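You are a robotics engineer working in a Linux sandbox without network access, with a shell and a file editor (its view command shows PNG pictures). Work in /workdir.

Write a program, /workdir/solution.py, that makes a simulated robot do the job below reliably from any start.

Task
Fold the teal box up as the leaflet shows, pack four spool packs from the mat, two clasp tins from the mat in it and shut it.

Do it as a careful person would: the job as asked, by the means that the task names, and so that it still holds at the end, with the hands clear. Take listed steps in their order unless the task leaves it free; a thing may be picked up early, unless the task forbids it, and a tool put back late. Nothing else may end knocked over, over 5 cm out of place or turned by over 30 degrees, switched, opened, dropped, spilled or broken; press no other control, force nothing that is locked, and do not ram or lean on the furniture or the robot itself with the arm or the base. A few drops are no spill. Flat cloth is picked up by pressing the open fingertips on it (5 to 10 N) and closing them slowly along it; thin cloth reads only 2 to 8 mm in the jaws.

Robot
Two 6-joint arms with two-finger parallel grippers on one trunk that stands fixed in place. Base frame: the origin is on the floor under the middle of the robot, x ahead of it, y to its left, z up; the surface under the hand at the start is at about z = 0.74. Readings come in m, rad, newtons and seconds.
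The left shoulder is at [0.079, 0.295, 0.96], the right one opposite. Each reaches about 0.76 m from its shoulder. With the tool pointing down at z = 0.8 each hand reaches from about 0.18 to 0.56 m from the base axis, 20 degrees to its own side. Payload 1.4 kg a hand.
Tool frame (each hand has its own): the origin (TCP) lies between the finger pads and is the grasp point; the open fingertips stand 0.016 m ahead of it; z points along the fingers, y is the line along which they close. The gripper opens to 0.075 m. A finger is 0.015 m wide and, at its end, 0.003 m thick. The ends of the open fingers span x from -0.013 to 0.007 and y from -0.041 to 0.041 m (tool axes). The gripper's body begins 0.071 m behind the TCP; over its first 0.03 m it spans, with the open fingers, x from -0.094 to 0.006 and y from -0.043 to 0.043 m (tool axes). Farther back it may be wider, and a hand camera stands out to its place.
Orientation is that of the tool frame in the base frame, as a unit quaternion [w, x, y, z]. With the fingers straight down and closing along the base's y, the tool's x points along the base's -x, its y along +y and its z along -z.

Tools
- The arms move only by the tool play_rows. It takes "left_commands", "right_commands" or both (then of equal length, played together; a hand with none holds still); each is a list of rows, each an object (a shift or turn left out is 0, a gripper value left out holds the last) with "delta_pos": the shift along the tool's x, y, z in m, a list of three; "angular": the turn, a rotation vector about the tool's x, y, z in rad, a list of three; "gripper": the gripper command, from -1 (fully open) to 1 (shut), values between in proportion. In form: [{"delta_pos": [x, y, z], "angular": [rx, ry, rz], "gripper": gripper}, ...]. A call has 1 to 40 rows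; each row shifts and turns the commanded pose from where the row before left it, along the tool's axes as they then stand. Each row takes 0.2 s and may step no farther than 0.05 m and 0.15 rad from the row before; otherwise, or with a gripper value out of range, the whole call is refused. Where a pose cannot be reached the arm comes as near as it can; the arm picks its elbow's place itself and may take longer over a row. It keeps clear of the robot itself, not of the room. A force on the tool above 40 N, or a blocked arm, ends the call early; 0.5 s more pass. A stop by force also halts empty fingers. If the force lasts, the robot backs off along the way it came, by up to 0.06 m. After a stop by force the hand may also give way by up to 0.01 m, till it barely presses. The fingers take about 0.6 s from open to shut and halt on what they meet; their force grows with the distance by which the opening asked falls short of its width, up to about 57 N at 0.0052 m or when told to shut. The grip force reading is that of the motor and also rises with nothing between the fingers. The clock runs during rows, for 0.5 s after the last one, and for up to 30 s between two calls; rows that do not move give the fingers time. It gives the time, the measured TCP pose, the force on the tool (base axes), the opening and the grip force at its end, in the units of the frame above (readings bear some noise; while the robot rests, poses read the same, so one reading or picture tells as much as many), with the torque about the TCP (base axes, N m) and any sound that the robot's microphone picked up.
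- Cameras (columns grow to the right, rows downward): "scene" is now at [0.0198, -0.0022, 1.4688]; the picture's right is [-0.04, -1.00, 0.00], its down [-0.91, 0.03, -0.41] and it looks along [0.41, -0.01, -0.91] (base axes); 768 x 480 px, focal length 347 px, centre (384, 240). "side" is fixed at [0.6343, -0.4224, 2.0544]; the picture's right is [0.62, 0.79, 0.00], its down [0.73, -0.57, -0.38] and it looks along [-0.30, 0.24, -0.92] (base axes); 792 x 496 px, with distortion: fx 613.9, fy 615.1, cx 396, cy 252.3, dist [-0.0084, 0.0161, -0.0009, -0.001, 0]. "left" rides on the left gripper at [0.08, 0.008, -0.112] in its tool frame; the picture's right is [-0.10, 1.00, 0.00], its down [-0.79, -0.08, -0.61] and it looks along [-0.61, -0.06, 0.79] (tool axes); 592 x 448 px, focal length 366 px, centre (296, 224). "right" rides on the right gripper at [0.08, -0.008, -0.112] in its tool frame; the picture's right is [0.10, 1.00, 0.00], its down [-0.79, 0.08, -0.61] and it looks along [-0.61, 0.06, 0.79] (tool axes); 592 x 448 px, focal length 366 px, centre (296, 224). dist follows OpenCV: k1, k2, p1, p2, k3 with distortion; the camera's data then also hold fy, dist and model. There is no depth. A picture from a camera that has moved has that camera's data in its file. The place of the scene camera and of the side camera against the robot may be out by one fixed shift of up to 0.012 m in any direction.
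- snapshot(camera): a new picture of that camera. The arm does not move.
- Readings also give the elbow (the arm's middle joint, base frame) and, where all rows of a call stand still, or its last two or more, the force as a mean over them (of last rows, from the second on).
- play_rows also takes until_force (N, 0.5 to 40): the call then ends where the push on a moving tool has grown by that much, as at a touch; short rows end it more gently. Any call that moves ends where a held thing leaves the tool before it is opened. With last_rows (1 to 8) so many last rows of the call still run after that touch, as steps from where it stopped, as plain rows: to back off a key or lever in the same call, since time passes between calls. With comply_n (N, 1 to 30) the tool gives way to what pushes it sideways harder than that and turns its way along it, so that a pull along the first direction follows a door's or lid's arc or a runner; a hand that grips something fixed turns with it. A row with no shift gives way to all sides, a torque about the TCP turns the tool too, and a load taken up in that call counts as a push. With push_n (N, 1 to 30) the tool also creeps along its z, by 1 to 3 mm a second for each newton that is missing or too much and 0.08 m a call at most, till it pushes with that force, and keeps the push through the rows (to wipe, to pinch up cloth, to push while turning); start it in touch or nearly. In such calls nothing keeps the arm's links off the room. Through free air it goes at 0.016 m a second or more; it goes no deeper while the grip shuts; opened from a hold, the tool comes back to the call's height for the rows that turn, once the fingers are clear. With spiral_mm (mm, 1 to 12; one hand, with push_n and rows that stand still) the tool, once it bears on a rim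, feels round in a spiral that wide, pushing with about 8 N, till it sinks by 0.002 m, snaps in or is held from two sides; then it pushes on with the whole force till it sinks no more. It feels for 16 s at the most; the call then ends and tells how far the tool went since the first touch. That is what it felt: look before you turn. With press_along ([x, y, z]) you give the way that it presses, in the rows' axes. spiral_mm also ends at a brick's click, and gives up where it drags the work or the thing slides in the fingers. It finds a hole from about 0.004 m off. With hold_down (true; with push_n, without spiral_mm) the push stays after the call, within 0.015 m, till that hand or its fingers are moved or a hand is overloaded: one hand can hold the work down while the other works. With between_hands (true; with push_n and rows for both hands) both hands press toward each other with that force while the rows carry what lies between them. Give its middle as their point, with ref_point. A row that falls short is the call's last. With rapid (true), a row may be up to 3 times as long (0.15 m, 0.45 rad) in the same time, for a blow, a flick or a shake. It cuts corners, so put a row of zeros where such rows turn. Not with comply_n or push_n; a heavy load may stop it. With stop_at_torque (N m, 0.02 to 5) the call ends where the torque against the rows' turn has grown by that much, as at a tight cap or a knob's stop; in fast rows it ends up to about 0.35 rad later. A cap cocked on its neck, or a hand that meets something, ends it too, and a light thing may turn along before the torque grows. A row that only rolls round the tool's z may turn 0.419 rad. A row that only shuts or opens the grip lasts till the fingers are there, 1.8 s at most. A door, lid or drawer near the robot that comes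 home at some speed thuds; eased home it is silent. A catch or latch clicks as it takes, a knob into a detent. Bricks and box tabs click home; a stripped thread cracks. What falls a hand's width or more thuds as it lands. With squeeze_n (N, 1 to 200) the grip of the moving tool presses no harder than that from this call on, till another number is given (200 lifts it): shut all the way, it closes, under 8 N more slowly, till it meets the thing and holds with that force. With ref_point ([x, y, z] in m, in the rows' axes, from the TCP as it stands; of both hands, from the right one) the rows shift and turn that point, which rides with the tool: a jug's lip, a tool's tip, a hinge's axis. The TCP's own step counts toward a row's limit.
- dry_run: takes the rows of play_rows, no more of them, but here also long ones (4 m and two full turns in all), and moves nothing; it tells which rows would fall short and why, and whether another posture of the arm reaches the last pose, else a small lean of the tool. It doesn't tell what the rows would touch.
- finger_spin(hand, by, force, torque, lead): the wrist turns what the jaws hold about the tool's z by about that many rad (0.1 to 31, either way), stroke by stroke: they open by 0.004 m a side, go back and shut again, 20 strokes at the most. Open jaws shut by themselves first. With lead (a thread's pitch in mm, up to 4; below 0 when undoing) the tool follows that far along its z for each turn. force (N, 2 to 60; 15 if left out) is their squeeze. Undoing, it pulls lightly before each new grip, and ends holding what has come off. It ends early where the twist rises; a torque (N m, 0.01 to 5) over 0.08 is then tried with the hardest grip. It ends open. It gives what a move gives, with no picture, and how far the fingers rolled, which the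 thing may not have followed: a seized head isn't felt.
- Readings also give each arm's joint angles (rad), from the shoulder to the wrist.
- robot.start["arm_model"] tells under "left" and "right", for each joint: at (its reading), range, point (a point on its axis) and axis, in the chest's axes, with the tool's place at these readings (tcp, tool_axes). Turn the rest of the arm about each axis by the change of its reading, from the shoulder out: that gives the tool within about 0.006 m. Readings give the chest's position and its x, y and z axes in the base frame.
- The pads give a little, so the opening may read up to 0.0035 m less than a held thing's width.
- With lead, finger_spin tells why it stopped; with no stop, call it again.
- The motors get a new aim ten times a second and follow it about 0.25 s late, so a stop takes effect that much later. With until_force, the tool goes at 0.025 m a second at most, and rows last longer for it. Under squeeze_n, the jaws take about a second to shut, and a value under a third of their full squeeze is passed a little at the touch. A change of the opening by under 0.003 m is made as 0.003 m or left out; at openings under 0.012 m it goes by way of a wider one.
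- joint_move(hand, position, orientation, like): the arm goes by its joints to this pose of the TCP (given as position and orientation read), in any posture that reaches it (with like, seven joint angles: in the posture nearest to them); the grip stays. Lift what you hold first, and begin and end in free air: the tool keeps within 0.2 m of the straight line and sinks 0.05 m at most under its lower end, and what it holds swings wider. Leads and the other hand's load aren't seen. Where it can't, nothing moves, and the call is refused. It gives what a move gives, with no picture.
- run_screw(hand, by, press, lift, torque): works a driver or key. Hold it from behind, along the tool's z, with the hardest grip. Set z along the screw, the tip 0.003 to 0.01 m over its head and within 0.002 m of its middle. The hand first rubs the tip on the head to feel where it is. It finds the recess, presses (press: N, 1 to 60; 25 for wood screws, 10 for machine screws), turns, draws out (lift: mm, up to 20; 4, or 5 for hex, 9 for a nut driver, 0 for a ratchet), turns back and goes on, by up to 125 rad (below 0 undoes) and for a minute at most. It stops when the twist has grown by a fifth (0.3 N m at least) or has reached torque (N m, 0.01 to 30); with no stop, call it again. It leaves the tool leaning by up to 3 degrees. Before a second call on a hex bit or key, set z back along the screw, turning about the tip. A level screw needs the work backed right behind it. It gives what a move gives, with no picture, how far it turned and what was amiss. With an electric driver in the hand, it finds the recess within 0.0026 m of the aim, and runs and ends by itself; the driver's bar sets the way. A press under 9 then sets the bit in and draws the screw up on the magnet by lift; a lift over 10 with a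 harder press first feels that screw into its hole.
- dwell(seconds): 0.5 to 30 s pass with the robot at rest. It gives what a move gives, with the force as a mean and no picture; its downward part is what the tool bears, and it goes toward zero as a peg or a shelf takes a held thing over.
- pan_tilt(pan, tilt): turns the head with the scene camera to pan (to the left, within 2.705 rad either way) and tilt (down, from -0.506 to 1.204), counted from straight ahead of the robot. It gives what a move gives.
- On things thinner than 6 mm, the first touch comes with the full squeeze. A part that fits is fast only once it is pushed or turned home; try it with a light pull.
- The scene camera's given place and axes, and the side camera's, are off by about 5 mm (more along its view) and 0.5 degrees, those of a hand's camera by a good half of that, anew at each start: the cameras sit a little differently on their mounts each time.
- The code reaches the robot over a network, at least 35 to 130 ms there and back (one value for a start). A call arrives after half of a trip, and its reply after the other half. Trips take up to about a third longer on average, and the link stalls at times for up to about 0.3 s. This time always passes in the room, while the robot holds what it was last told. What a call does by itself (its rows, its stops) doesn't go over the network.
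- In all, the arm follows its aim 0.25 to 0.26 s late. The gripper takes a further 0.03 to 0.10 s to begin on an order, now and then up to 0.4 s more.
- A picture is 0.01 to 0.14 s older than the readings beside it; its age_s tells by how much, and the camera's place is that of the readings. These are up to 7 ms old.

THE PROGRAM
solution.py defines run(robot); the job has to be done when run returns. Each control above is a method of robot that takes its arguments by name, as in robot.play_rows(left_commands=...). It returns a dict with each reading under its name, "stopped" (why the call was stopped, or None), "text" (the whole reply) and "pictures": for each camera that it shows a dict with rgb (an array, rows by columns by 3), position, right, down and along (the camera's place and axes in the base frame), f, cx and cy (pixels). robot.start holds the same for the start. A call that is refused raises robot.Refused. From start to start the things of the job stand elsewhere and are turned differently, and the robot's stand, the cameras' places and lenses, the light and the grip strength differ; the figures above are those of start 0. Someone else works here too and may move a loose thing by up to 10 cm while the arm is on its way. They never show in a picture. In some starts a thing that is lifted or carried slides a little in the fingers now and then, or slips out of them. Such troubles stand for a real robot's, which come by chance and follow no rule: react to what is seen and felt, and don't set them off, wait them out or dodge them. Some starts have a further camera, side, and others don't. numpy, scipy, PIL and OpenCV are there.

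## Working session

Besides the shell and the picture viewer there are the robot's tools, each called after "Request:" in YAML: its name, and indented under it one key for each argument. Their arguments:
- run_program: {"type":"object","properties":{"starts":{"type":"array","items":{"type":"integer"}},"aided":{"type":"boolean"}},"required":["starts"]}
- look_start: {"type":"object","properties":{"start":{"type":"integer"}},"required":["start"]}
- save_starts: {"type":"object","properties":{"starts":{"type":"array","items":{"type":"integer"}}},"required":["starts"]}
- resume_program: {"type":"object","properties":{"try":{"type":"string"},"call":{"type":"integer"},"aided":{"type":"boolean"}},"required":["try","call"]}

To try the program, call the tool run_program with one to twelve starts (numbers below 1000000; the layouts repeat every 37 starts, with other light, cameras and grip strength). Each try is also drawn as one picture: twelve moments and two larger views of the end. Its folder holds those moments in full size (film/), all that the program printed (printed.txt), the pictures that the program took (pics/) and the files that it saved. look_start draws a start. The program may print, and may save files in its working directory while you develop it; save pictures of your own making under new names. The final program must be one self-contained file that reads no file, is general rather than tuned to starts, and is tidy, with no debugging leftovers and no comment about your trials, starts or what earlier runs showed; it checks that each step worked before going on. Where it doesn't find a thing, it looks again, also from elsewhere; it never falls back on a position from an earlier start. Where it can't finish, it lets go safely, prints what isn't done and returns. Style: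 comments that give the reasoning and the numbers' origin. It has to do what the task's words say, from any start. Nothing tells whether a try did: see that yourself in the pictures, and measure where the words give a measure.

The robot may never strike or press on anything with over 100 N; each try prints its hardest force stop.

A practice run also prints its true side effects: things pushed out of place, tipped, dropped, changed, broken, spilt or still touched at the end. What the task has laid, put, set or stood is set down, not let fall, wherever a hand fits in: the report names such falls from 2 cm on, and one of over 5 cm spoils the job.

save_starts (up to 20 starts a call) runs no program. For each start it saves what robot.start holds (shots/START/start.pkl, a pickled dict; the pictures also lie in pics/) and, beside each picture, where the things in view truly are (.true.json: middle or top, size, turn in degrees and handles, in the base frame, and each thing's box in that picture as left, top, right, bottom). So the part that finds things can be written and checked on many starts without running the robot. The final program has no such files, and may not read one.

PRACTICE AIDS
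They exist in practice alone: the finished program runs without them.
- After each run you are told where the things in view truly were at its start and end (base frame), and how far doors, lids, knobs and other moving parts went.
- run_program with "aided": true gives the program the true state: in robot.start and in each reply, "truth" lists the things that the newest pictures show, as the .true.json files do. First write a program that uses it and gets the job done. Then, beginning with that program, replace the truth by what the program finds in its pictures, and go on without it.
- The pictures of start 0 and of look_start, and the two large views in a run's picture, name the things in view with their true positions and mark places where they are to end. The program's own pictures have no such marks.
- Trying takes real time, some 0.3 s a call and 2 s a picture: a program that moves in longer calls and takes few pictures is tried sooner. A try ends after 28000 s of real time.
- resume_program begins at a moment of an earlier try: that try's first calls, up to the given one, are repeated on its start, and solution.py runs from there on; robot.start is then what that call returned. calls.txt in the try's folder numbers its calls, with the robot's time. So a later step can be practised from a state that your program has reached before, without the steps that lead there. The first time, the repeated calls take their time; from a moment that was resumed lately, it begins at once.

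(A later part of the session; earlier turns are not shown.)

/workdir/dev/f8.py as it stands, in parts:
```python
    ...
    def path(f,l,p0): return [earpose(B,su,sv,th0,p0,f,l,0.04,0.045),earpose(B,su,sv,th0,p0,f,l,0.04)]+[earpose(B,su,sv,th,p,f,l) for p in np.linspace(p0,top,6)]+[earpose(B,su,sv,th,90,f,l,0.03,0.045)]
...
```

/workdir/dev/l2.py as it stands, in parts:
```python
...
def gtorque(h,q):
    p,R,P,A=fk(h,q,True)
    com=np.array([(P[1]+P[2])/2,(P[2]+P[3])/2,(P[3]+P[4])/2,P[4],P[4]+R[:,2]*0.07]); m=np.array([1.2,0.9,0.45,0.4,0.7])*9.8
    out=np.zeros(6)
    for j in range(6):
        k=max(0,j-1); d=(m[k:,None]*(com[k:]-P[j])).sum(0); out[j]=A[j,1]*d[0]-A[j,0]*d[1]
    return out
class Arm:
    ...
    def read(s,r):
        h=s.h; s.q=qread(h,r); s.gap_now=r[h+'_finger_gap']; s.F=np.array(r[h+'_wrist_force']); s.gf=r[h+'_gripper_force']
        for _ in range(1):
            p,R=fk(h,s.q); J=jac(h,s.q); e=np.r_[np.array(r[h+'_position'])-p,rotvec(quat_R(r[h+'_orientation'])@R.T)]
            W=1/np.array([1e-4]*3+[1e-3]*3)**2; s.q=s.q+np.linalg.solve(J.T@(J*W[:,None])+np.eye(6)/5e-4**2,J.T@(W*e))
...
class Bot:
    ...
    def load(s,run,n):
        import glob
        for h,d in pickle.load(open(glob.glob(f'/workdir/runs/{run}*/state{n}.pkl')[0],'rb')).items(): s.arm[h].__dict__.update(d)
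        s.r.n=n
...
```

```bash
cd /workdir; cat > dev/t22.py <<'E'
import sys; sys.path.insert(0,'dev')
exec(open('dev/k0.py').read()); exec(open('dev/l2.py').read())
np.set_printoptions(precision=0,suppress=True,linewidth=200)
log=pickle.load(open(f'runs/095_start20/log.pkl','rb'))
for h in('right',):
    L=[l for l in log if l[1]==h]
    for i,(tag,_,c0,q0,c,q,F,n) in enumerate(L):
        g=gtorque(h,q); band=np.array([7,7+2.3*abs(g[1]),6+2.3*abs(g[2]),19+2.3*abs(g[3]),17,14.5]); d=np.sign(q-q0)*(abs(q-q0)>0.004)
        r=np.where(d!=0,(c-q)*1000-d*band,np.nan)
        print(i,tag,n,(c-c0)*1000,r)
E
python3 dev/t22.py; head -c 1500 runs/095_start20/calls.txt
```

```text
0 m 18 [ 296.  148.  -56. -250. -421. -801.] [ 1. -3. -0. -4. -5. -3.]
1 m 2 [ 56.  40.  62. -44.  16.  31.] [-1. -4. -2. -7. nan nan]
2 m 4 [ 45.  -7.   5. -18. -20. -10.] [ -2.  nan -12.   3.  -2.  nan]
3 m 18 [-194. -364.  159. -315.  551.  446.] [ 2. -8.  0. -6.  3.  5.]
4 m 4 [ -7.  36. -30. -32. -27. -49.] [ -1.  nan -35.  -6.  nan  -1.]
5 m 3 [-117.  -57.   36.  -62.  -13.   23.] [  1.  -8.  nan -10.   3.  nan]
6 m 17 [ 377.   75.  133.  473. -286. -473.] [ 4. -4. -3.  6. -8.  5.]
7 m 2 [ 15.  21. -10.  26.  52.  56.] [-1. -4. nan  6.  0.  3.]
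8 m 3 [ -34.  -71. -126.   37.   47.   52.] [ 4. -5.  0.  5.  3. -1.]
9 m 15 [-107. -156.  152. -339.  350. -369.] [ 0. -8. -4. -3.  2. -0.]
10 m 2 [-40.  79.  -7. -33.  20.  40.] [-2. -0. nan  2.  5. -1.]
11 m 2 [ 88.  34.  30. -35. -46.  -6.] [ -3.   4. -13.   3.  nan  nan]
12 m 23 [   7. -126.  265.   20. -235. -344.] [ -4. -11.  -2. -31.  -3.  -2.]
13 m 3 [ 93. -60. -63. -91.  26. -27.] [-4. -2.  2. -7. nan -5.]
14 m 4 [-28.  56. -28.   5. -16. -15.] [ 1.  3. -8.  5. nan -1.]
15 m 18 [-157. -444.  323.   32. -630.  159.] [ -1.  -5.   1. -49.  -6.  -6.]
16 m 3 [-41.  97.   7. -68. -27.  60.] [ 0.  4. -3. -5. -4.  1.]
17 m 3 [-12.  83.   3. -27. -10.  24.] [ 1.  4. nan -9. -2.  2.]
18 m 24 [ 296.  435. -525.  807.  303. -177.] [ 0. -2. -2. -0.  1.  2.]
19 m 3 [  14.   59.   65.  -12. -129.   -2.] [ 1.  1. -6. nan -7. nan]
20 m 4 [-32. 118. -46. 103.  19.   4.] [ 1. -2. -4.  6. nan 11.]
21 m 32 [ 572.   85. -244.   21. -413. 1041.] [  2.   1.  -4.  -5. -10.   3.]
22 m 3 [-24.  12.  41. -36.  66. 106.] [-2. -6. nan  3.  6. -2.]
23 m 2 [-77.  31. -35. -25. -29. -83.] [ 1.  1. nan  5. nan  4.]
24 m 22 [-382.  -16. -131.   82.  326. -137.] [-1. 39. -4.  3.  7. -2.]
25 m 2 [-18.   6.   1.  -6. -72.  21.] [-1. -4.  2. nan -4. nan]
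26 m 3 [  57. -108.   28.   -4.   50.  -18.] [ 0.  1. nan nan  2. nan]
27 m 20 [-881.  -45. -123. -360.   -2.  596.] [ 5. -5. -2. -2. nan  6.]
28 m 3 [ -65.   93. -109.   84.  -26.   50.] [-2. -5. -3. -1. nan -4.]
29 m 3 [-48. 120. -18. -58.   9.  13.] [ 1. -5.  2. -2. nan  1.]
30 m 21 [431. 314. -68. 427. -68. 522.] [-2.  1. -8.  7. -4.  3.]
31 m 4 [  29.  -55.   13.  -42.  -48. -180.] [ -0.  nan  12. -40.  -3.  -4.]
32 m 3 [  50. -116.  -40.   -5.   76.  -27.] [-1. -3. -1.  5.  5.  1.]
33 m 13 [-157.  -24.  173. -330.  -99.  562.] [ -2. -10.  -4.   1.  -3.  -1.]
34 m 3 [ 16.   9.  34.  56. -22.   4.] [-4. nan -4.  5. -6. -2.]
35 m 3 [ -2. -34.  27.  73. -65.  83.] [ nan  -4. -11.   5.  -4.   0.]
36 m 12 [-527. -340.  362. -450.  231.  535.] [-2. -3. -6. -3.  8. -1.]
37 m 3 [ -1.  29.  19.  -4. -90.  -1.] [ 1. nan -6.  3. -7. nan]
38 m 3 [ 54. -96.  -3.  19.  52. -13.] [  3.  -5.  nan -24.   4.  nan]
39 m 13 [353.   1. 113. -98.  12.  45.] [ 2. nan -1. -8. -2. -2.]
40 m 3 [ -34. -113.  -22.    4.   25.    9.] [-4. -9. nan  3.  6. -1.]
41 m 3 [-15. 115. -84.  27. -73.  28.] [-2.  1. -9. nan -5. -5.]
42 m 16 [  73. -704.  506.  -41.  -51.   30.] [-1. -4. -1. -2. -2. -3.]
43 m 4 [ 30. -10. -16.   2.  -3.  48.] [-0. -5. nan nan nan -2.]
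44 m 3 [ 28.  -6. 117.  -4.  -2.  14.] [ 5. -1. -8. nan nan  2.]
45 m 22 [ -97.  531. -427. -236.  164.   55.] [ 1. -1. -5. -0.  2.  4.]
46 m 2 [ 45.  55.  16.  78. -14.  15.] [ 1.  3. nan  7. nan -1.]
47 m 3 [-52.  43.  91.  50.  42. -35.] [ 1.  3. -4. -0.  2. -0.]
48 m 19 [  12.  -13.   11.   77. -254.  -72.] [nan nan -4. -0. -8.  5.]
49 m 3 [ 16. -17. -72. -54. -31. -31.] [ 5. nan  0.  2. -4.  4.]
50 m 3 [ 69. 121. -15. -13.   3.  14.] [  1.  -2.  -7.   4.  nan -15.]
51 m 18 [ 605. -237. -109.  496.  177.   52.] [  5.   4. -13.   8.  -0.   4.]
52 m 3 [-30.  28.  24. -12. -90.   5.] [ -2.  nan  nan -10.  -6.  -3.]
53 m 3 [-33. -77. -19.   0. -12. -88.] [-3. -4. nan nan -2. -5.]
54 x 3 [ 70. -70.  70.  70.  70.  70.] [-4. -4. -8.  5.  8. -2.]
55 before 3 [-70.  70. -70. -70. -70. -70.] [ 5.  4. -6.  2. -6.  4.]
56 x 3 [-70.  70. -70. -70. -70. -70.] [  3.   8. -12.   6.  -9.   4.]
57 before 3 [ 70. -70.  70.  70.  70.  70.] [-2. -6. -2. -2.  6. -4.]
58 x 3 [ 70. -70.  70.  70.  70.  70.] [-2. -5. -6.  3.  6. -3.]
59 after 3 [-70.  70. -70. -70. -70. -70.] [ 0. -5.  5. -9. -4. -3.]
60 x 3 [-70.  70. -70. -70. -70. -70.] [ 1. -5.  2. -2. -9. -1.]
61 after 3 [ 70. -70.  70.  70.  70.  70.] [ -1. -10.  -1.   6.   6.   3.]
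1 3.2 s play_rows
2 7.6 s play_rows
3 8.9 s play_rows
4 10.4 s play_rows
5 14.8 s play_rows
6 16.4 s play_rows
7 17.7 s play_rows
8 18.5 s joint_move
9 19.4 s joint_move
10 23.6 s play_rows
11 24.8 s play_rows
12 26.1 s play_rows
13 29.9 s play_rows
14 31.1 s play_rows
15 32.3 s play_rows
16 33.0 s joint_move
17 33.8 s joint_move
18 39.2 s play_rows
19 40.6 s play_rows
20 42.2 s play_rows
21 46.5 s play_rows
22 47.9 s play_rows
23 49.4 s play_rows
24 50.2 s joint_move
25 50.9 s joint_move
26 56.5 s play_rows
27 57.9 s play_rows
28 59.5 s play_rows
29 66.8 s play_rows
30 68.2 s play_rows
31 69.3 s play_rows
32 70.1 s joint_move
33 70.9 s joint_move
34 76.1 s play_rows
35 77.2 s play_rows
36 78.6 s play_rows
37 83.4 s play_rows
38 84.8 s play_rows
39 86.1 s play_rows
40 91.1 s play_rows
41 92.7 s play_rows
42 94.0 s play_rows
43 97.4 s play_rows
44 98.8 s play_rows
45 100.1 s play_rows
46 103.3 s play_rows
47 104.7 s play_rows
48 106.0 s play_rows
49 109.4 s play_rows
50 110.8 s play_rows
51 112.2 s play_rows
52 116.1 s play_rows
53 117.7 s play_rows
54 119.1 s play_rows
55 124.4 s play_rows
56 125.5 s play_rows
57 126.9 s play_rows
58 131.5 s play_rows
59 132.8 s play_rows
60 134.2 s play_rows
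61 138.6 s play_rows
62 139.9 s play_rows
63 141.3 s play_rows
64 142.7 s play_rows
65 144.1 s play_rows
66 145.4 s play_rows
67 146.8 s play_rows
68 147.6 s joint_move
69 148.3 s joint_move
70 149.7 s play_rows
71 151.1 s play_rows
72 152.4 s play_rows
73 153.8 s play_rows
```

```bash
cd /workdir; cat > dev/t21.py <<'E'
import sys; sys.path.insert(0,'dev')
exec(open('dev/k0.py').read()); exec(open('dev/l2.py').read())
from scipy.optimize import least_squares
np.set_printoptions(precision=2,suppress=True,linewidth=200)
data={j:[] for j in range(6)}
for k,(st,h) in enumerate((st,h) for st in (9,3,20,26) for h in('left','right')):
    log=pickle.load(open(f'runs/095_start{st}/log.pkl','rb'))
    for tag,_,c0,q0,c,q,F,n in [l for l in log if l[1]==h]:
        for j in range(6):
            d=np.sign(q[j]-q0[j]); e=(c[j]-q[j])*1000
            if abs(q[j]-q0[j])>0.015 and d*e>0: data[j].append((k,d,gtorque(h,q)[j],e,abs(q[j]-q0[j])/n,q[j]))
for j in range(6):
    X=np.array(data[j]); k,d,g,e,v,q=X.T; k=k.astype(int)
    def res(w): return np.r_[d*(w[0]+w[1]*abs(g))*(1+w[3:11][k])+w[2]*g+w[11:19][k]*g-e,w[3:11]*10,w[11:19]*3,w[1]-2.3,w[2]+0.3]
    r=least_squares(res,np.r_[10,2,0,np.zeros(16)],loss='soft_l1',f_scale=3); w=r.x; rr=r.fun[:len(e)]
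    print(j+1,len(e),w[:3],'scale',w[3:11],'gb',w[11:19],'rms %.1f mad %.1f'%(rr.std(),np.median(abs(rr))),'corr v %.2f'%np.corrcoef(v,d*rr)[0,1])
E
python3 dev/t21.py; cat dev/f12.py dev/e46.py
```

```text
1 398 [ 7.25  2.3  -0.3 ] scale [ 0.21 -0.06 -0.1   0.   -0.12 -0.07  0.1  -0.01] gb [0. 0. 0. 0. 0. 0. 0. 0.] rms 2.6 mad 1.7 corr v 0.16
2 353 [ 7.8   2.27 -0.52] scale [ 0.07 -0.1   0.04 -0.03 -0.01  0.09 -0.07 -0.01] gb [-0.2   0.31 -0.15  0.08 -0.01 -0.04  0.02 -0.02] rms 3.4 mad 2.3 corr v 0.00
3 358 [ 6.7   2.24 -0.5 ] scale [-0.04  0.12 -0.06 -0.04 -0.03 -0.05  0.09 -0.01] gb [ 0.1  -0.04  0.21 -0.18  0.1  -0.16 -0.11  0.05] rms 4.5 mad 2.8 corr v 0.06
4 365 [19.09  4.3  -0.93] scale [-0.14 -0.07 -0.   -0.04  0.18  0.09 -0.01  0.02] gb [-0.56  0.47 -0.64  0.5  -0.02  0.12 -0.15  0.13] rms 3.8 mad 2.4 corr v -0.12
5 359 [17.31  4.56 -2.49] scale [-0.09  0.01 -0.08 -0.08  0.08  0.18 -0.    0.04] gb [ 0.03  0.25 -0.   -0.25 -0.5   0.28 -0.01 -0.03] rms 2.5 mad 1.7 corr v -0.33
6 381 [15.02  2.3  -0.3 ] scale [-0.07 -0.14 -0.09  0.12 -0.07 -0.05  0.19  0.04] gb [0. 0. 0. 0. 0. 0. 0. 0.] rms 3.2 mad 2.3 corr v -0.12
def sweep(b,B,a0,lean=22):
    h='right'; K=Crease(B.p(-0.01,-0.0865,0),-B.v,-B.u,0.0443,lean); go=lambda x,**kw: b.go(right=x,**kw)
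    def at(a,off=0,f=1):
        bw=min(90,a-max(0,a-50)*0.2); el=np.interp(a,(35,90,150),(65,68,58)); m=max(a,el); s=np.interp(a,(100,155),(0.022,0.06))
        O=chain(bw,a-bw)-s*cs(m)+(0.004+off)*cs(m-90); t=el-90; return two(K,O-cs(t)*0.0015,O+cs(t)*0.0015,Fo=f*cs(a+90))
    W=[at(a,f=1.5) for a in np.linspace(a0,100,14)]
    p=B.p(-0.04,0.006,0.032); R=expm(-B.u*D(-40))@leaned(-B.u,10); R=R if R[:,2]@B.v<0 else expm(B.u*D(-40))@leaned(-B.u,10); pin(b,'left',p,R,9)
    b.jgo(right=at(a0+8,0.09,0)); go([at(a0,0.03,0),at(a0,0,0)]); tell2(b,K,'behind',h)
    for k in(0,7): go(W[k:k+7]); tell2(b,K,'sweep',h)
    for a in(115,130): go([at(x,f=2.5) for x in np.linspace(a-15,a,4)]); tell2(b,K,'down%d'%a,h)
    p,R=b.L.goal[:2]; b.go(left=[(p,R),(p+UP*0.035+B.v*0.045,R),(p+UP*0.06+B.v*0.15,R)],v=0.02); tell2(b,K,'left off',h)
    for a in(143,155): go([at(x,f=2.5) for x in np.linspace(a-12,a,4)]); tell2(b,K,'down%d'%a,h)
    return K
def shut(b,B,K,u=0,lean=15):
    h='left'; A=b.L; C=Crease(B.p(u,0.0865,0),B.v,-B.u,0.06,lean); LH=np.array([-0.173,0.055]); dp=np.zeros(3)
    def at(al,ph,fi=1,fo=0,off=0,r=0.028):
        c=LH+0.163*cs(al); I=c-0.016*cs(al)+(0.002+off)*cs(al+90); O=c+r*cs(al-ph)+(0.002+off)*cs(al-ph+90); return two(C,I,O,fi*cs(al-90),fo*cs(al-ph-90))
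    def go(t,tag,k=0.8,**kw):
        nonlocal dp
        b.go(left=(t[0]+dp,)+t[1:],**kw); e=t[0]-A.pose()[0]; dp=np.clip(dp+k*e,-0.025,0.025); tell2(b,C,tag+' e%s'%(e*1000).round().astype(int),h)
    t=at(32,68,0,0,0.012); b.jgo(left=(t[0]+UP*0.03+B.v*0.03,)+t[1:3]); go(t,'near',v=0.008); go(at(31,70,0.7,0),'take',v=0.008)
    back=lambda O,t=-15,f=0:two(K,np.array(O)-cs(t)*0.0015,np.array(O)+cs(t)*0.0015,Fo=(-f,0))
    p,R=b.R.goal[:2]; b.go(right=[(p+UP*0.025-B.v*0.02,R),back((0.03,0.09)),back((0.02,0.035)),back((0.006,0.035))]); tell2(b,K,'backstop','right'); B=true_frame(b)
    for al,ph,fo in((30,85,1.5),(29,100,3),(27,115,5),(22,116,5),(17,112,5),(13,108,5),(10,103,4)):
        go(at(al,ph,1,fo,r=0.028 if al>14 else 0.022),'tuck%d,%d'%(al,ph),right=back((0.005,0.035),f=fo*0.7),v=0.006,gv=0.005)
    for al,f in((10,2),(6,3),(2,4),(0,6),(0,9)):
        I=LH+0.147*cs(al)+[0,0.002]; t=np.interp(al,(2,10),(-12,-25)); go(two(C,I,I+0.06*cs(t),(0,-f)),'press%d'%al,k=0.5,right=back((0.005,0.035),f=3),v=0.006,gv=0.008)
    b.go(left=[b.L.goal[:2]+(0.06,b.L.wr)]*15)
    b.go(left=two(C,I+[0,0.07],I+[0,0.07]+0.06*cs(t)),right=[back((0.03,0.035)),back((0.04,0.12))]); tell2(b,C,'off',h)
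def run(robot):
    b,mock=begin(robot,'093',500); X=np.array([-1.,0,0])
    if mock: b.r.r.place(Frame(0.399,-0.160,D(5))); b.jgo(right=([0.38,-0.48,0.98],leaned(X,20),0)); sweep(b,true_frame(b),35)
    B=true_frame(b); K=Crease(B.p(-0.01,-0.0865,0),-B.v,-B.u,0.0443,22); shut(b,B,K)
    b.jgo(left=PARK['left'],right=PARK['right']); b.snap('scene'); b.jgo(right=PARK['right']); print(b.truth()); b.last=b.r.dwell(seconds=20); print(b.truth())
```

```bash
cd /workdir; cat dev/f6.py dev/f7.py dev/f8.py
```

```text
def ang(b,name): return ([t['now'] for t in b.last['truth'] if t['name']=='teal box '+name]+[0])[0]
OPEN=0.078
def leaned(x,lean): return tool(-UP,x)@Ry(D(-lean))
class Crease:
    def __init__(s,o,e,x,L,lean=0):
        s.o,s.e,s.L=np.array(o),np.array(e),L; s.a=np.cross(e,UP); s.R0=leaned(x,lean); s.sy=np.sign(s.R0[:,1]@e)
    def at(s,d,t,g,N=0,dz=0,cmd=None,k=1,H=0):
        """inner tip d inside the hinge, tilt t (deg), true gap g"""
        R=expm(s.a*D(t))@s.R0; half=R[:,1]*s.sy*g/2; F=-UP*N-s.e*H
        return (s.o-s.e*d+UP*(0.003+dz+0.002*max(0,np.sin(D(t))))+half,R,max(0,(g if cmd is None else cmd)-0.003),np.r_[F,np.cross(-half*k,F)])
    def grip(s,t,r,g=0,N=0):
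        """tips astride the panel r from the hinge, the panel along the fingers"""
        R=expm(s.a*D(t))@s.R0; w=UP*np.cos(D(t))-s.e*np.sin(D(t))
        return (s.o+UP*0.0015+w*r,R,g,-N*(w+UP)/2)
    def inner(s,A):
        p,R=A.pose(); g=A.gap_now+0.003; q=p-R[:,1]*s.sy*g/2-s.o
        return -q@s.e,q[2],np.degrees(np.arctan2(R[:,1]@UP*s.sy,R[:,1]@s.e*s.sy)),g
def tell(b,C,tag,h):
    A=b.arm[h]; d,z,t,g=C.inner(A); print(b.n,tag,'d%.0f z%.0f t%.0f g%.0f/%.0f H%.0f N%.0f'%(d*1000,z*1000,t,g*1000,A.gf,A.F@C.e,A.F[2]),b.truth())
def land(b,h,C,d,g,N,first,up=0,k=0.3):
    A=b.arm[h]; t=-np.degrees(0.003/g)
    if first: b.jgo(**{h:C.at(d,t,g,0,0.03+up)})
    b.go(**{h:C.at(d,t,g,0,0.008)},v=0.01,gv=0.012); e=C.inner(A)[0]-d
    b.go(**{h:[C.at(d-e,t,g,0,-0.004),C.at(d-e,t,g,N,-0.004,k=k)]},v=0.008); return C.inner(A)[0],t
def letgo(b,h,C,N):
    A=b.arm[h]; d,_,t,g=C.inner(A); A.gap=A.gap_now; d=max(d,0)
    b.go(**{h:[C.at(d,t*0.8,min(OPEN,g+0.025),N/3,-0.004),C.at(d+0.004,t*0.5,OPEN,0,0.004),C.at(d+0.008,0,OPEN,0,0.01)]},gv=0.012,w=0.14,squeeze_n=200); tell(b,C,'   off',h)
def crack(b,h,C,first=True,N=19,S=14,H=4,top=15):
    go=lambda x,**kw: b.go(**{h:x},**kw); z=-0.004; g0=min(OPEN,C.L+0.030)
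    d,t0=land(b,h,C,g0-C.L-0.006,g0,N,first); cmd=d+C.L-0.012
    go([C.at(d,t0,g0,N,z,k=0.3,cmd=cmd,H=H)]*3,gv=0.005,squeeze_n=S); tell(b,C,'shut',h)
    d,_,_,g=C.inner(b.arm[h]); go([C.at(d,t,g,N,z,cmd=cmd,H=H) for t in np.arange(t0+1,top,1.2)],gv=1,squeeze_n=S); tell(b,C,' crack',h); letgo(b,h,C,N)
def valley(b,h,C,th0,top,first=False,N=14,S=12,H=3):
    go=lambda x,**kw: b.go(**{h:x},**kw); z=-0.004; out=C.L*np.cos(D(th0)); g0=C.L+0.016
    d,t0=land(b,h,C,0.008,g0,6,first,C.L*np.sin(D(th0))); g=out-0.002; cmd=g-0.002
    go([C.at(0,t0,g+0.003,6,z,k=0.6,H=1),C.at(-0.002,t0,g,N,z,cmd=cmd,H=H)]+[C.at(-0.002,t0,g,N,z,cmd=cmd,H=H)]*2,gv=0.0045,squeeze_n=S); tell(b,C,'shut',h)
    d,_,_,g=C.inner(b.arm[h]); W=[C.at(d,t,g,N,z,cmd=cmd,H=H) for t in np.linspace(t0,top,int(top/3)+2)[1:]]
    go(W+[W[-1]]*8,gv=1,squeeze_n=S); tell(b,C,' valley',h); letgo(b,h,C,N)
def erect(b,h,C,th0,top,first=False,hold=3,dbg=0):
    A=b.arm[h]; go=lambda x,**kw: b.go(**{h:x},**kw); out=C.L*np.cos(D(th0)); o=min(0.026,C.L*np.sin(D(th0))-0.001); z0=C.L*np.sin(D(th0))-0.001-o; g0=out+0.020; t=-2
    if first: b.jgo(**{h:C.at(0.008,t,g0,0,0.03+C.L*np.sin(D(th0)))})
    go(C.at(0.008,t,g0,0,z0+0.008),v=0.01,gv=0.012); e=C.inner(A)[0]-0.008; go(C.at(0.008-e,t,g0,3*(z0==0),z0-0.003),v=0.008)
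    W=[]
    for g in np.r_[np.arange(g0-0.004,0.004,-0.0035),0.003]:
        th=max(D(th0),np.arctan2(o,g-0.003)); x=min(C.L*np.cos(th)+0.0015,(out+g)/2+0.002) if th>D(th0) else (out+g)/2+0.001
        W.append(C.at(g-x,t,g,4,C.L*np.sin(th)-o-0.007,k=0))
    for k in range(0,len(W),dbg or 99):
        go(W[k:k+(dbg or 99)],gv=1,squeeze_n=200); tell(b,C,' erect',h)
    r=C.L-o-0.003; W=[C.grip(t,r,0,4) for t in np.linspace(0,top,int(top/5)+2)]
    go(W+[W[-1]]*int(hold/0.2),w=0.11); tell(b,C,' top',h)
    go([C.grip(top*0.4,r+0.002),C.grip(0,r+0.004,0.04),C.grip(0,C.L+0.025,0.04)],w=0.12,gv=0.012,v=0.02); tell(b,C,'   off',h)
def most(A,C,t1):
    while t1>0 and any(A.solve(*x[:2]) is None for x in(C.at(0,t1+2,0.05),C.grip(t1+2,0.03))): t1-=2
    return t1
def rise(b,h,dz=0.07):
    p,R=b.arm[h].goal; b.go(**{h:(p+UP*dz,R)},v=0.025)
def pin(b,h,p,R,N,gap=0):
    go=lambda x,**kw: b.go(**{h:x},**kw)
    b.jgo(**{h:(p+UP*0.08,R,gap)}); go((p+UP*0.008,R,gap),v=0.012); go([(p-UP*0.004,R,gap),(p-UP*0.004,R,gap,-UP*N)],v=0.008); b.say('pin',h)
def unpin(b,h,up=0.08):
    p,R=b.arm[h].goal; b.go(**{h:[(p,R),(p+UP*up,R)]},v=0.02)
def start(robot):
    b=Bot(robot); cal9(b); b.jgo(left=PARK['left'],right=PARK['right']); b.r.pan_tilt(pan=-0.2,tilt=1.152); b.snap('scene'); b.jgo(right=PARK['right']); return b
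def carry(b,h,B,T,side=-1,v=0.0,wall=81,xs=-1):
    A=b.arm[h]; off=0.035/np.tan(D(wall))
    def at(F,z,g,o=0): return (F.p((0.0965+o)*side,v,z),tool(-UP,F.v*xs),g)
    b.jgo(**{h:at(B,0.075,0.05,off)}); b.go(**{h:[at(B,0.03,0.05,off),at(B,0.03,0)]},gv=0.012,squeeze_n=25)
    b.go(**{h:at(T,0.03,0)},v=0.012,w=0.05); b.go(**{h:[at(T,0.03,0.045,off/2),at(T,0.08,0.045,off/2)]},gv=0.012,squeeze_n=200); b.say('carried',h)
    if type(b.r.r).__name__=='Mock': b.r.r.place(T)
class Ear:
    def __init__(s,B,su,sv,flip,P,Q):
        s.P,s.Q=B.u*su,-B.v*sv; s.o=B.p(0.0965*su,0.083*sv,0.003); s.flip=flip; s.pin=s.o-P*s.P+Q*s.Q
    def at(s,psi,g,N=0,dz=0,cmd=None,H=0):
        e=s.P*np.cos(D(psi))-s.Q*np.sin(D(psi)); a=np.cross(e,UP); t=7; R=expm(a*D(t))@tool(-UP,a*s.flip)@Ry(D(-22)); half=(e*np.cos(D(t))+UP*np.sin(D(t)))*g/2; F=-UP*N-e*H
        return (s.pin+UP*dz+half,R,max(0,(g if cmd is None else cmd)-0.003),np.r_[F,np.cross(-half,F)])
    def tip(s,A):
        p,R=A.pose(); y=R[:,1]*np.sign(R[:,1]@(s.P*0.3-s.Q*0.9)); return p-y*(A.gap_now+0.003)/2
def earpath(P,Q,a0,w=0.021):
    a1=90+np.degrees(np.arctan2(Q,P))-3; out=[]; pin=np.array([-P,Q]); far=lambda a,r:np.array([-r*np.sin(D(a))+0.0015*np.cos(D(a)),-r*np.cos(D(a))-0.0015*np.sin(D(a))])-pin
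    r0=max(r for r in np.arange(0.02,0.0405,0.001) if np.hypot(*far(a0,r))<0.074)
    for a in np.linspace(a0,a1,int((a1-a0)/13)+2):
        c=far(a,r0-0.005*min(1,(a-a0)/60)); g=np.sqrt(max(1e-6,c@c-w*w)); psi=np.degrees(np.arctan2(-c[1],c[0])-np.arctan2(w,g))
        if a>psi or (out and psi<out[-1][0]): psi=min(max(a,out[-1][0]),a1-18); g=(P*np.cos(D(a))+Q*np.sin(D(a))+0.0015-w*abs(np.sin(D(a-psi)))*(a<psi))/np.cos(D(a-psi))
        out.append((psi,g+0.005))
    return [(out[0][0]-16,OPEN)]+out
def ear(b,h,B,su,sv,P,Q,a0=-12,N=17,H=3):
    A=b.arm[h]; go=lambda x,**kw: b.go(**{h:x},**kw); z=-0.004; path=earpath(P,Q,a0); p0,p1=path[0][0],path[-1][0]
    def margin(E):
        Q=[A.solve(*E.at(p,g,0,dz)[:2]) for p,g in path for dz in(0,0.075)]
        return -9 if any(q is None for q in Q) else min(min(q[2]+0.92,(q-QLO).min(),(QHI-q).min()) for q in Q)
    E=max((Ear(B,su,sv,f,P,Q) for f in(1,-1)),key=margin); print('ear',su,sv,E.flip,'%.2f'%margin(E))
    say=lambda t: print(b.n,t,'P%.0f Q%.0f z%.0f'%(-(E.tip(A)-E.o)@E.P*1000,(E.tip(A)-E.o)@E.Q*1000,(E.tip(A)-E.o)[2]*1000),'g%.0f/%.0f'%(A.gap_now*1000,A.gf),A.F.round(),b.truth())
    b.jgo(**{h:E.at(p0,OPEN,0,0.075)}); go(E.at(p0,OPEN,0,0.008),v=0.012); e=E.tip(A)-E.pin; e[2]=0; E.pin=E.pin-e
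    go([E.at(p0,OPEN,0,z),E.at(p0,OPEN,N,z)],v=0.008); E.pin=E.pin+e*0.5
    go([E.at(p,g,N,z,H=H) for p,g in path[1:6]],w=0.11,gv=0.008); say('half')
    go([E.at(p,g,N,z,H=H) for p,g in path[6:]]+[E.at(*path[-1],N,z,cmd=0.003,H=H)]*20,w=0.11,gv=0.008,squeeze_n=12); say('held')
    A.gap=A.gap_now; go([E.at(p1,0.05,N/2,z),E.at(p1,0.07,0,0.005),E.at(p1,0.07,0,0.08)],gv=0.012,v=0.02,squeeze_n=200); say('off')
def bend(b,h,C,th0,top,hold=5,r=0.026,N=6):
    go=lambda x,**kw: b.go(**{h:x},**kw); t0=0
    b.jgo(**{h:C.grip(t0/2,C.L+0.025,0.04)}); go([C.grip(t0/2,r,0.04),C.grip(t0/2,r,0)],gv=0.012)
    W=[C.grip(t,r,0,N) for t in np.linspace(0,top,int(top/5)+2)]; go(W+[W[-1]]*int(hold/0.2),w=0.11); tell(b,C,' top',h)
    go([C.grip(top*0.5,r,0,N/2),C.grip(0,r+0.002),C.grip(0,r+0.004,0.04),C.grip(0,C.L+0.025,0.04)],w=0.12,gv=0.012,v=0.02); tell(b,C,'   off',h)
def begin(robot,run,n):
    np.set_printoptions(precision=4,suppress=True,linewidth=200)
    mock=type(robot).__name__=='Mock'
    if mock or not run: return start(robot),mock
    b=Bot(robot); cal9(b); b.load(run,n); return b,mock
def two(C,I,O,Fi=(0,0),Fo=(0,0),cmd=None,t=None):
    """inner and outer fingertip, and the force that each is to give, as (outward, up) from the hinge"""
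    I,O=np.array(I),np.array(O); d=O-I; g=np.hypot(*d); R=expm(C.a*(np.arctan2(d[1],d[0]) if t is None else D(t)))@C.R0; V=lambda x:C.e*x[0]+UP*x[1]
    return (C.o+V((I+O)/2),R,max(0,(g if cmd is None else cmd)-0.003),np.r_[V(Fi)+V(Fo),np.cross(V(d/2),V(Fo)-V(Fi))])
def cs(a): return np.array([np.cos(D(a)),np.sin(D(a))])
HZ=np.array([0,0.0015])
def tips(C,A):
    p,R=A.pose(); y=R[:,1]*C.sy*(A.gap_now+0.003)/2; return [np.array([(x-C.o)@C.e,(x-C.o)[2]]) for x in(p-y,p+y)]
def tell2(b,C,tag,h):
    A=b.arm[h]; I,O=tips(C,A); print(b.n,tag,'I%.0f,%.0f O%.0f,%.0f /%.0f H%.0f N%.0f'%(*I*1000,*O*1000,A.gf,A.F@C.e,A.F[2]),'gap%.0f'%(1000*apart(hull('left',b.L.qcmd),hull('right',b.R.qcmd))),b.truth())
def hoist(b,h,C,iw,top=55,M=0.22):
    go=lambda x,**kw: b.go(**{h:x},**kw)
    def at(th,t,r,g,k=0):
        c=HZ+0.0598*cs(th); m=c+r*cs(90+t); return two(C,m-cs(t)*g/2,m+cs(t)*g/2,*[k*M/0.12*cs(th+90)]*2)
    t0=iw-90; b.jgo(**{h:at(0,t0,0.085,0.045)}); go([at(0,t0,0.02,0.045),at(0,t0,0.02,0.003),at(0,t0,0.02,0.003)],gv=0.01,squeeze_n=30); tell2(b,C,'grip',h)
    W=[at(th,t0+th*0.4,0.02,0.003,1) for th in np.linspace(0,top,10)]; go(W+[W[-1]]*8); tell2(b,C,'hoist',h)
    t1=t0+top*0.4; go([at(top*0.4,t1,0.02,0.003),at(top*0.4,t1,0.02,0.045),at(top*0.4,t1,0.075,0.045)],gv=0.012,squeeze_n=200); tell2(b,C,'  off',h)
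def tuck(b,h,C,th0,M=0.22,T=-50,rest=75,FW=89,Lf=0.0598):
    A=b.arm[h]; go=lambda x,**kw: b.go(**{h:x},**kw)
    def under(th,r,k=1,dF=0):
        O=HZ+r*cs(th)+0.0015*cs(th-90); return two(C,O-OPEN*cs(T),O,Fo=k*M/r*cs(th+90)+dF)
    c=HZ+Lf*cs(th0); O=np.array([c[0]+0.012,max(0.006,c[1]-0.02)]); far=lambda O:two(C,O-OPEN*cs(T),O)
    b.jgo(**{h:far(O+[0.03,0.09])}); go([far(O+[0.02,0.03]),far(O),far(O-[0.03,0])]); tell2(b,C,'under',h)
    go([under(th,0.044) for th in np.linspace(max(40,th0+10),FW,7)]); tell2(b,C,'raise',h); dF=np.zeros(2)
    for Bs in((100,),(90,),(80,),(68,),(55,),(40,),(25,),(12,),(2,)):
        W=[]
        for al in Bs:
            be=FW-al; top=HZ+(Lf-0.003*(al<30))*cs(FW)+0.0015*(al<30)*cs(FW+90); I=top-0.030*cs(be)+0.0015*cs(90+be); t=np.interp(be,(-20,0,30,60,90),(T,-42,-27,-14,-3))
            n=cs(FW-90); O=I+cs(t)*((HZ-I)@n+0.0015)/(cs(t)@n)
            Fi=M*np.clip((180-al-rest)/60,0,1)/0.030*cs(be-90); Fo=max(0,(M-(I[0]*Fi[1]-I[1]*Fi[0]))/O[1]); W.append(two(C,I,O,Fi,-Fo*n+dF))
        go(W,gv=0.007); tell2(b,C,'tuck%d (%.0f,%.0f %.0f,%.0f) dF%s'%(al,*I*1000,*O*1000,dF.round(1)),h)
        I1,O1=tips(C,A); dF=dF+[0.0,0.2]*((I+O)-(I1+O1))/2*1000; dF=dF.clip(-5,5)
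    go([W[-1][:2]+(0,np.r_[-C.e*4-UP*4])]*5); tell2(b,C,'squeeze',h); p,R=W[-1][:2]; b.snap(h)
    go([(p,R,0.035),(p+UP*0.07,R,0.035)],gv=0.01); tell2(b,C,'  off',h); b.snap(h)
def flatten(b,h,C,th0,top,tmax,first=True,N=17,hold=4,dbg=0):
    A=b.arm[h]; go=lambda x,**kw: b.go(**{h:x},**kw); z=-0.004; out=C.L*np.cos(D(th0)); d=min(C.L+0.002,OPEN-0.006-out); g0=min(OPEN,d+out+0.012)
    if first: b.jgo(**{h:C.at(d,0,g0,0,0.025+C.L)})
    go(C.at(d,0,g0,0,0.008),v=0.01,gv=0.012); e=C.inner(A)[0]-d; go([C.at(d-e,2,g0,0,z),C.at(d-e,2,g0,N,z)],v=0.008); d=C.inner(A)[0]; tell(b,C,'down',h)
    W=[]; I=np.array([-d,0.004]); r0=d*np.sin(D(tmax)); dz=np.array([0,z])
    for th in np.r_[np.linspace(th0,90+tmax,int((90+tmax-th0)/7)+2),np.linspace(90+tmax,top,8)[1:]]:
        if th<=90+tmax:
            t=np.interp(th,(th0,max(100,th0+25)),(2,tmax)); O=I+cs(t)*((HZ+C.L*cs(th)-I)@cs(t)+0.0015); k=(th-th0)/(90+tmax-th0); Fo=5*k*cs(th+90)*[0.4,1]
        else:
            k=(th-90-tmax)/(top-90-tmax); O=HZ+(r0-0.003*k)*cs(th)+0.0015*cs(th-90); Fo=np.array([-2*(1-k),-2.5-9*min(1,2*k)])
        W.append(two(C,I+dz,O+dz,(0,-N-Fo[1]),Fo))
    for k in range(0,len(W),dbg or 99):
        go(W[k:k+(dbg or 99)],gv=0.008,squeeze_n=25); tell(b,C,' sweep',h)
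    go([W[-1]]*int(hold/0.2)); tell(b,C,' top%.0f'%top,h); letgo(b,h,C,N); rise(b,h,C.L+0.01)
def brace(b,h,C,N=16,d=0.055):
    go=lambda x,**kw: b.go(**{h:x},**kw); A=b.arm[h]
    b.jgo(**{h:C.at(d-0.004,0,OPEN,0,0.085)}); go(C.at(d-0.004,0,OPEN,0,0.008),v=0.012); go([C.at(d-0.004,3,OPEN,0,-0.004),C.at(d-0.004,3,OPEN,N,-0.004)],v=0.008)
    d,_,t,_=C.inner(A); go(C.at(d,3,d+0.003,N,-0.004)); tell(b,C,'brace',h)
def earpose(B,su,sv,th,ph,flip,lean,g=0,dz=0,M=0):
    w=B.u*su*np.cos(D(th))+UP*np.sin(D(th)); n=-B.u*su*np.sin(D(th))+UP*np.cos(D(th)); d=B.v*sv*np.cos(D(ph))+n*np.sin(D(ph)); t=-B.v*sv*np.sin(D(ph))+n*np.cos(D(ph))
    r=0.05 if flip>0 else 0.043; R=tool(-w,d*flip)@Ry(D(-lean))
    return (B.p(0.0965*su,0.083*sv,0.0015)+w*(0.029+dz)+d*r,R,g,np.r_[t*0,np.cross(d,t)*M])
def slack(A,P):
    Q=[A.solve(*p[:2]) for p in P]
    return -9 if any(q is None for q in Q) else min(min(q[2]+0.92,(q-QLO).min(),(QHI-q).min()) for q in Q)
def stand(b,B,spots,P):
    """where the left hand can pin the blank, clear of the right arm at the poses P"""
    H=[hull('right',b.R.solve(*p[:2])) for p in P]; best=None
    for u,v in spots:
        p=B.p(u,v,0.003); rad=p-BASE['left']; a=np.arctan2(rad[1],rad[0])
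        for tilt in(10,20,30,40):
            for da in(-40,0,40):
                R=Rz(a+D(da))@leaned([-1,0,0],tilt); qs=[b.L.solve(p+UP*z,R) for z in(-0.03,0.08)]
                if any(q is None for q in qs): continue
                s=min(0.05,min(apart(hull('left',qs[0]),x) for x in H))+min(0.3,qs[1][2]+0.92)*0.05-tilt*2e-4-abs(da)*2e-5
                if best is None or s>best[0]: best=(s,p,R,(u,v,tilt,da))
    print('stand',best[0],best[3]); return best[1],best[2]
def twist(b,B,su,sv,th0,ph0,top=152,hold=5):
    h='right'; A=b.R; go=lambda x,**kw: b.go(right=x,**kw); th=87
    def path(f,l,p0): return [earpose(B,su,sv,th0,p0,f,l,0.04,0.045),earpose(B,su,sv,th0,p0,f,l,0.04)]+[earpose(B,su,sv,th,p,f,l) for p in np.linspace(p0,top,6)]+[earpose(B,su,sv,th,90,f,l,0.03,0.045)]
    f,l,p0=max(((f,l,p0) for f in(1,-1) for l in(0,10,20) for p0 in(ph0,ph0+12)),key=lambda k:min(0.15,slack(A,path(*k)))+k[1]*1e-4*k[0]-k[2]*1e-5); P=path(f,l,p0); print('ear',su,sv,f,l,p0,slack(A,P))
    p,R=stand(b,B,[(u,v) for u in(-0.06,0,0.06) for v in((0.12,0.17) if sv<0 else (0.175,))],P)
    if np.linalg.norm(b.L.goal[0][:2]-p[:2])>0.01:
        if b.L.wr.any(): unpin(b,'left')
        b.jgo(left=PARK['left'])
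        b.jgo(right=P[0]); pin(b,'left',p,R,11)
    else: b.jgo(right=P[0])
    go([P[1],P[1][:2]+(0,),P[1][:2]+(0,)],gv=0.012,squeeze_n=200); b.say('grip',h)
    W=[earpose(B,su,sv,th,p,f,l,M=0.25) for p in np.linspace(p0,top,int((top-p0)/6)+2)[1:]]
    k=len(W)//3; go(W[:k],w=0.12); b.say('third',h); go(W[k:]+[W[-1]]*int(hold/0.2),w=0.12); b.say('top',h)
    go([earpose(B,su,sv,th,p,f,l) for p in np.linspace(top,90,8)]+[earpose(B,su,sv,th,90,f,l,0.025),earpose(B,su,sv,th,90,f,l,0.025,0.045)],w=0.14,gv=0.012); b.say('off',h)
def tuck(b,h,C,th0,M=0.22,T=-50,rest=70,Lf=0.0598):
    A=b.arm[h]; go=lambda x,**kw: b.go(**{h:x},**kw)
    def under(th,r,k=1,dF=0):
        O=HZ+r*cs(th)+0.0015*cs(th-90); return two(C,O-OPEN*cs(T),O,Fo=k*M/r*cs(th+90)+dF)
    c=HZ+Lf*cs(th0); O=np.array([c[0]+0.012,max(0.006,c[1]-0.02)]); far=lambda O:two(C,O-OPEN*cs(T),O)
    b.jgo(**{h:far(O+[0.03,0.09])}); go([far(O+[0.02,0.03]),far(O),far(O-[0.03,0])]); tell2(b,C,'under',h)
    go([under(th,0.044) for th in np.linspace(max(40,th0+10),80,7)]); tell2(b,C,'raise',h); dF=np.zeros(2)
    for al,FW in((105,80),(92,81),(80,82),(68,83),(55,85),(40,87),(25,89),(12,90),(2,90)):
        be=FW-al; top=HZ+(Lf-0.003*(al<30))*cs(FW)+0.0015*(al<30)*cs(FW+90); I=top-0.032*cs(be)+0.0015*cs(90+be); t=np.interp(be,(-20,0,30,60,90),(T,-42,-27,-14,-3))
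        n=cs(FW-90); O=I+cs(t)*((HZ-I)@n+0.0015)/(cs(t)@n)
        Fi=M*np.clip((180-al-rest)/50,0,1)/0.030*cs(be-90); Fo=max(0,(0.8*M-(I[0]*Fi[1]-I[1]*Fi[0]))/O[1])
        W=two(C,I,O,Fi,-Fo*n+dF); go(W,gv=0.007); tell2(b,C,'tuck%d (%.0f,%.0f %.0f,%.0f) dF%s'%(al,*I*1000,*O*1000,dF.round(1)),h)
        I1,O1=tips(C,A); dF=(dF+[0.15,0.15]*((I+O)-(I1+O1))/2*1000).clip(-5,5)
    go([W[:2]+(0,np.r_[-C.e*3-UP*4])]*5,squeeze_n=200); tell2(b,C,'squeeze',h); p,R=W[:2]; b.snap(h)
    go([(p,R,0,-UP*f-C.e*3) for f in(8,12,16,20,20)]); tell2(b,C,'press',h)
    go([(p,R,0),(p,R,0.035),(p+UP*0.07,R,0.035)],gv=0.01); tell2(b,C,'  off',h); b.snap(h)
def hoist(b,h,C,iw,top=55,M=0.2):
    go=lambda x,**kw: b.go(**{h:x},**kw)
    def at(th,t,r,g,k=0):
        c=HZ+0.0531*cs(th); m=c+r*cs(90+t); return two(C,m-cs(t)*g/2,m+cs(t)*g/2,*[k*M/0.12*cs(th+90)]*2)
    t0=iw-90; r=0.027; b.jgo(**{h:at(0,t0,0.09,0.045)}); go([at(0,t0,r,0.045),at(0,t0,r,0.003),at(0,t0,r,0.003)],gv=0.01,squeeze_n=30); tell2(b,C,'grip',h)
    W=[at(th,t0+th*0.5,r,0.003,1) for th in np.linspace(0,top,10)]; go(W+[W[-1]]*8); tell2(b,C,'hoist',h)
    t1=t0+top*0.5; go([at(top*0.45,t1,r,0.003),at(top*0.45,t1,r,0.045),at(top*0.45,t1,0.08,0.045)],gv=0.012,squeeze_n=200); tell2(b,C,'  off',h)
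def tuck(b,h,C,th0,free,M=0.18,T=-50,Lf=0.0598):
    A=b.arm[h]; go=lambda x,**kw: b.go(**{h:x},**kw)
    def under(th,r):
        O=HZ+r*cs(th)+0.0015*cs(th-90); return two(C,O-OPEN*cs(T),O,Fo=(-M/r*np.sin(D(th)),0))
    c=HZ+Lf*cs(th0); O=np.array([c[0]+0.012,max(0.006,c[1]-0.02)]); far=lambda O:two(C,O-OPEN*cs(T),O)
    b.jgo(**{h:far(O+[0.03,0.09])}); go([far(O+[0.02,0.03]),far(O),far(O-[0.03,0])]); tell2(b,C,'under',h)
    go([under(th,0.042) for th in np.linspace(max(40,th0+10),86,7)]); tell2(b,C,'raise',h); dz=0
    for be,FW,f in((-25,87,0),(-12,87,1),(0,88,3),(18,89,4),(36,90,4),(55,90,5),(72,90,6)):
        top=HZ+Lf*cs(FW)+np.clip((be-50)/38,0,1)*np.array([-0.005,-0.003]); I=top-np.interp(be,(0,56),(0.034,0.042))*cs(be)+0.0015*cs(90+be); t=np.interp(be,(-25,0,30,60,90),(T,-42,-30,-16,-3))
        n=cs(FW-90); O=I+cs(t)*((HZ-I)@n+0.0015)/(cs(t)@n); Fi=f*cs(be-90); Fo=max(0,(M-(I[0]*Fi[1]-I[1]*Fi[0]))/max(0.03,O[1]))
        W=two(C,I,O,Fi,-Fo*n*np.interp(be,(0,55),(1,0.7))+[0,dz]); go(W,gv=0.007); tell2(b,C,'tuck%d (%.0f,%.0f %.0f,%.0f) dz%.1f'%(be,*I*1000,*O*1000,dz),h)
        dz=np.clip(dz+150*(O-tips(C,A)[1])[1],-6,2)
    p,R=A.pose(); go([(p,R,W[2],-UP*3)]*2); tell2(b,C,'ease',h); free()
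    W=two(C,(-0.010,0.019),(0.001,0.019),cmd=0.003); go([W[:3]+(-UP*3,)]*5,squeeze_n=200); tell2(b,C,'squeeze',h)
    p,R=A.pose(); go([(p,R,0,-UP*3)]*3); tell2(b,C,'ease',h)
def seat(b,B,u=0.05):
    l,Rl=b.L.goal; Rl=Rl@Ry(D(-9)); b.go(left=[(l,b.L.goal[1],0.018,-UP*2),(l,Rl,0.018,-UP*2)],gv=0.02,squeeze_n=200); b.say('open','left'); b.go(left=[(l,Rl,0,-UP*2)]*8,squeeze_n=6); b.say('light','left'); B=true_frame(b)
    p=B.p(u,0.0865-0.005,0.06); best=None; HL=hull('left',b.L.qcmd)
    for a in (-120,-105,-90,-75,-60,60,75,90,105,120):
     for l_ in(0,14,25,35):
      for t in(0,8,16):
        R=expm(B.v*D(t))@Rz(B.a+D(a))@leaned([-1,0,0],l_); q=[b.R.solve(p+UP*z,R) for z in(-0.06,0,0.03)]
        if any(x is None for x in q) or not -0.35<R[:,2]@B.v<0.1: continue
        s=min(apart(HL,hull('right',x)) for x in q)
        if best is None or s>best[0]: best=(s,a,l_,t,R)
    print(best[:4]); R=best[4]; p=p+R[:,0]*0.003
    b.jgo(right=(p+UP*0.05-B.v*0.12,R,0)); b.go(right=[(p+UP*0.03,R,0),(p+UP*0.006,R,0)],v=0.012); e=b.R.pose()[0]-p; e[2]=0; p=p-e
    b.go(right=[(p-UP*0.002,R,0),(p-UP*0.002,R,0,-UP*6)],v=0.008); b.say('touch','right')
    for f in(12,17,21,25,29,33):
        b.go(right=[(p-UP*0.004,R,0,-UP*f)]*4); b.say('press%d'%f,'right')
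    b.go(right=[(p,R,0),(p+UP*0.03,R,0),(p+UP*0.05-B.v*0.12,R,0)]); b.say('pressed','right')
    b.go(left=[(l,Rl,0.075),(l+UP*0.08,Rl,0.075)],gv=0.01,squeeze_n=200); b.say('off','left')
```

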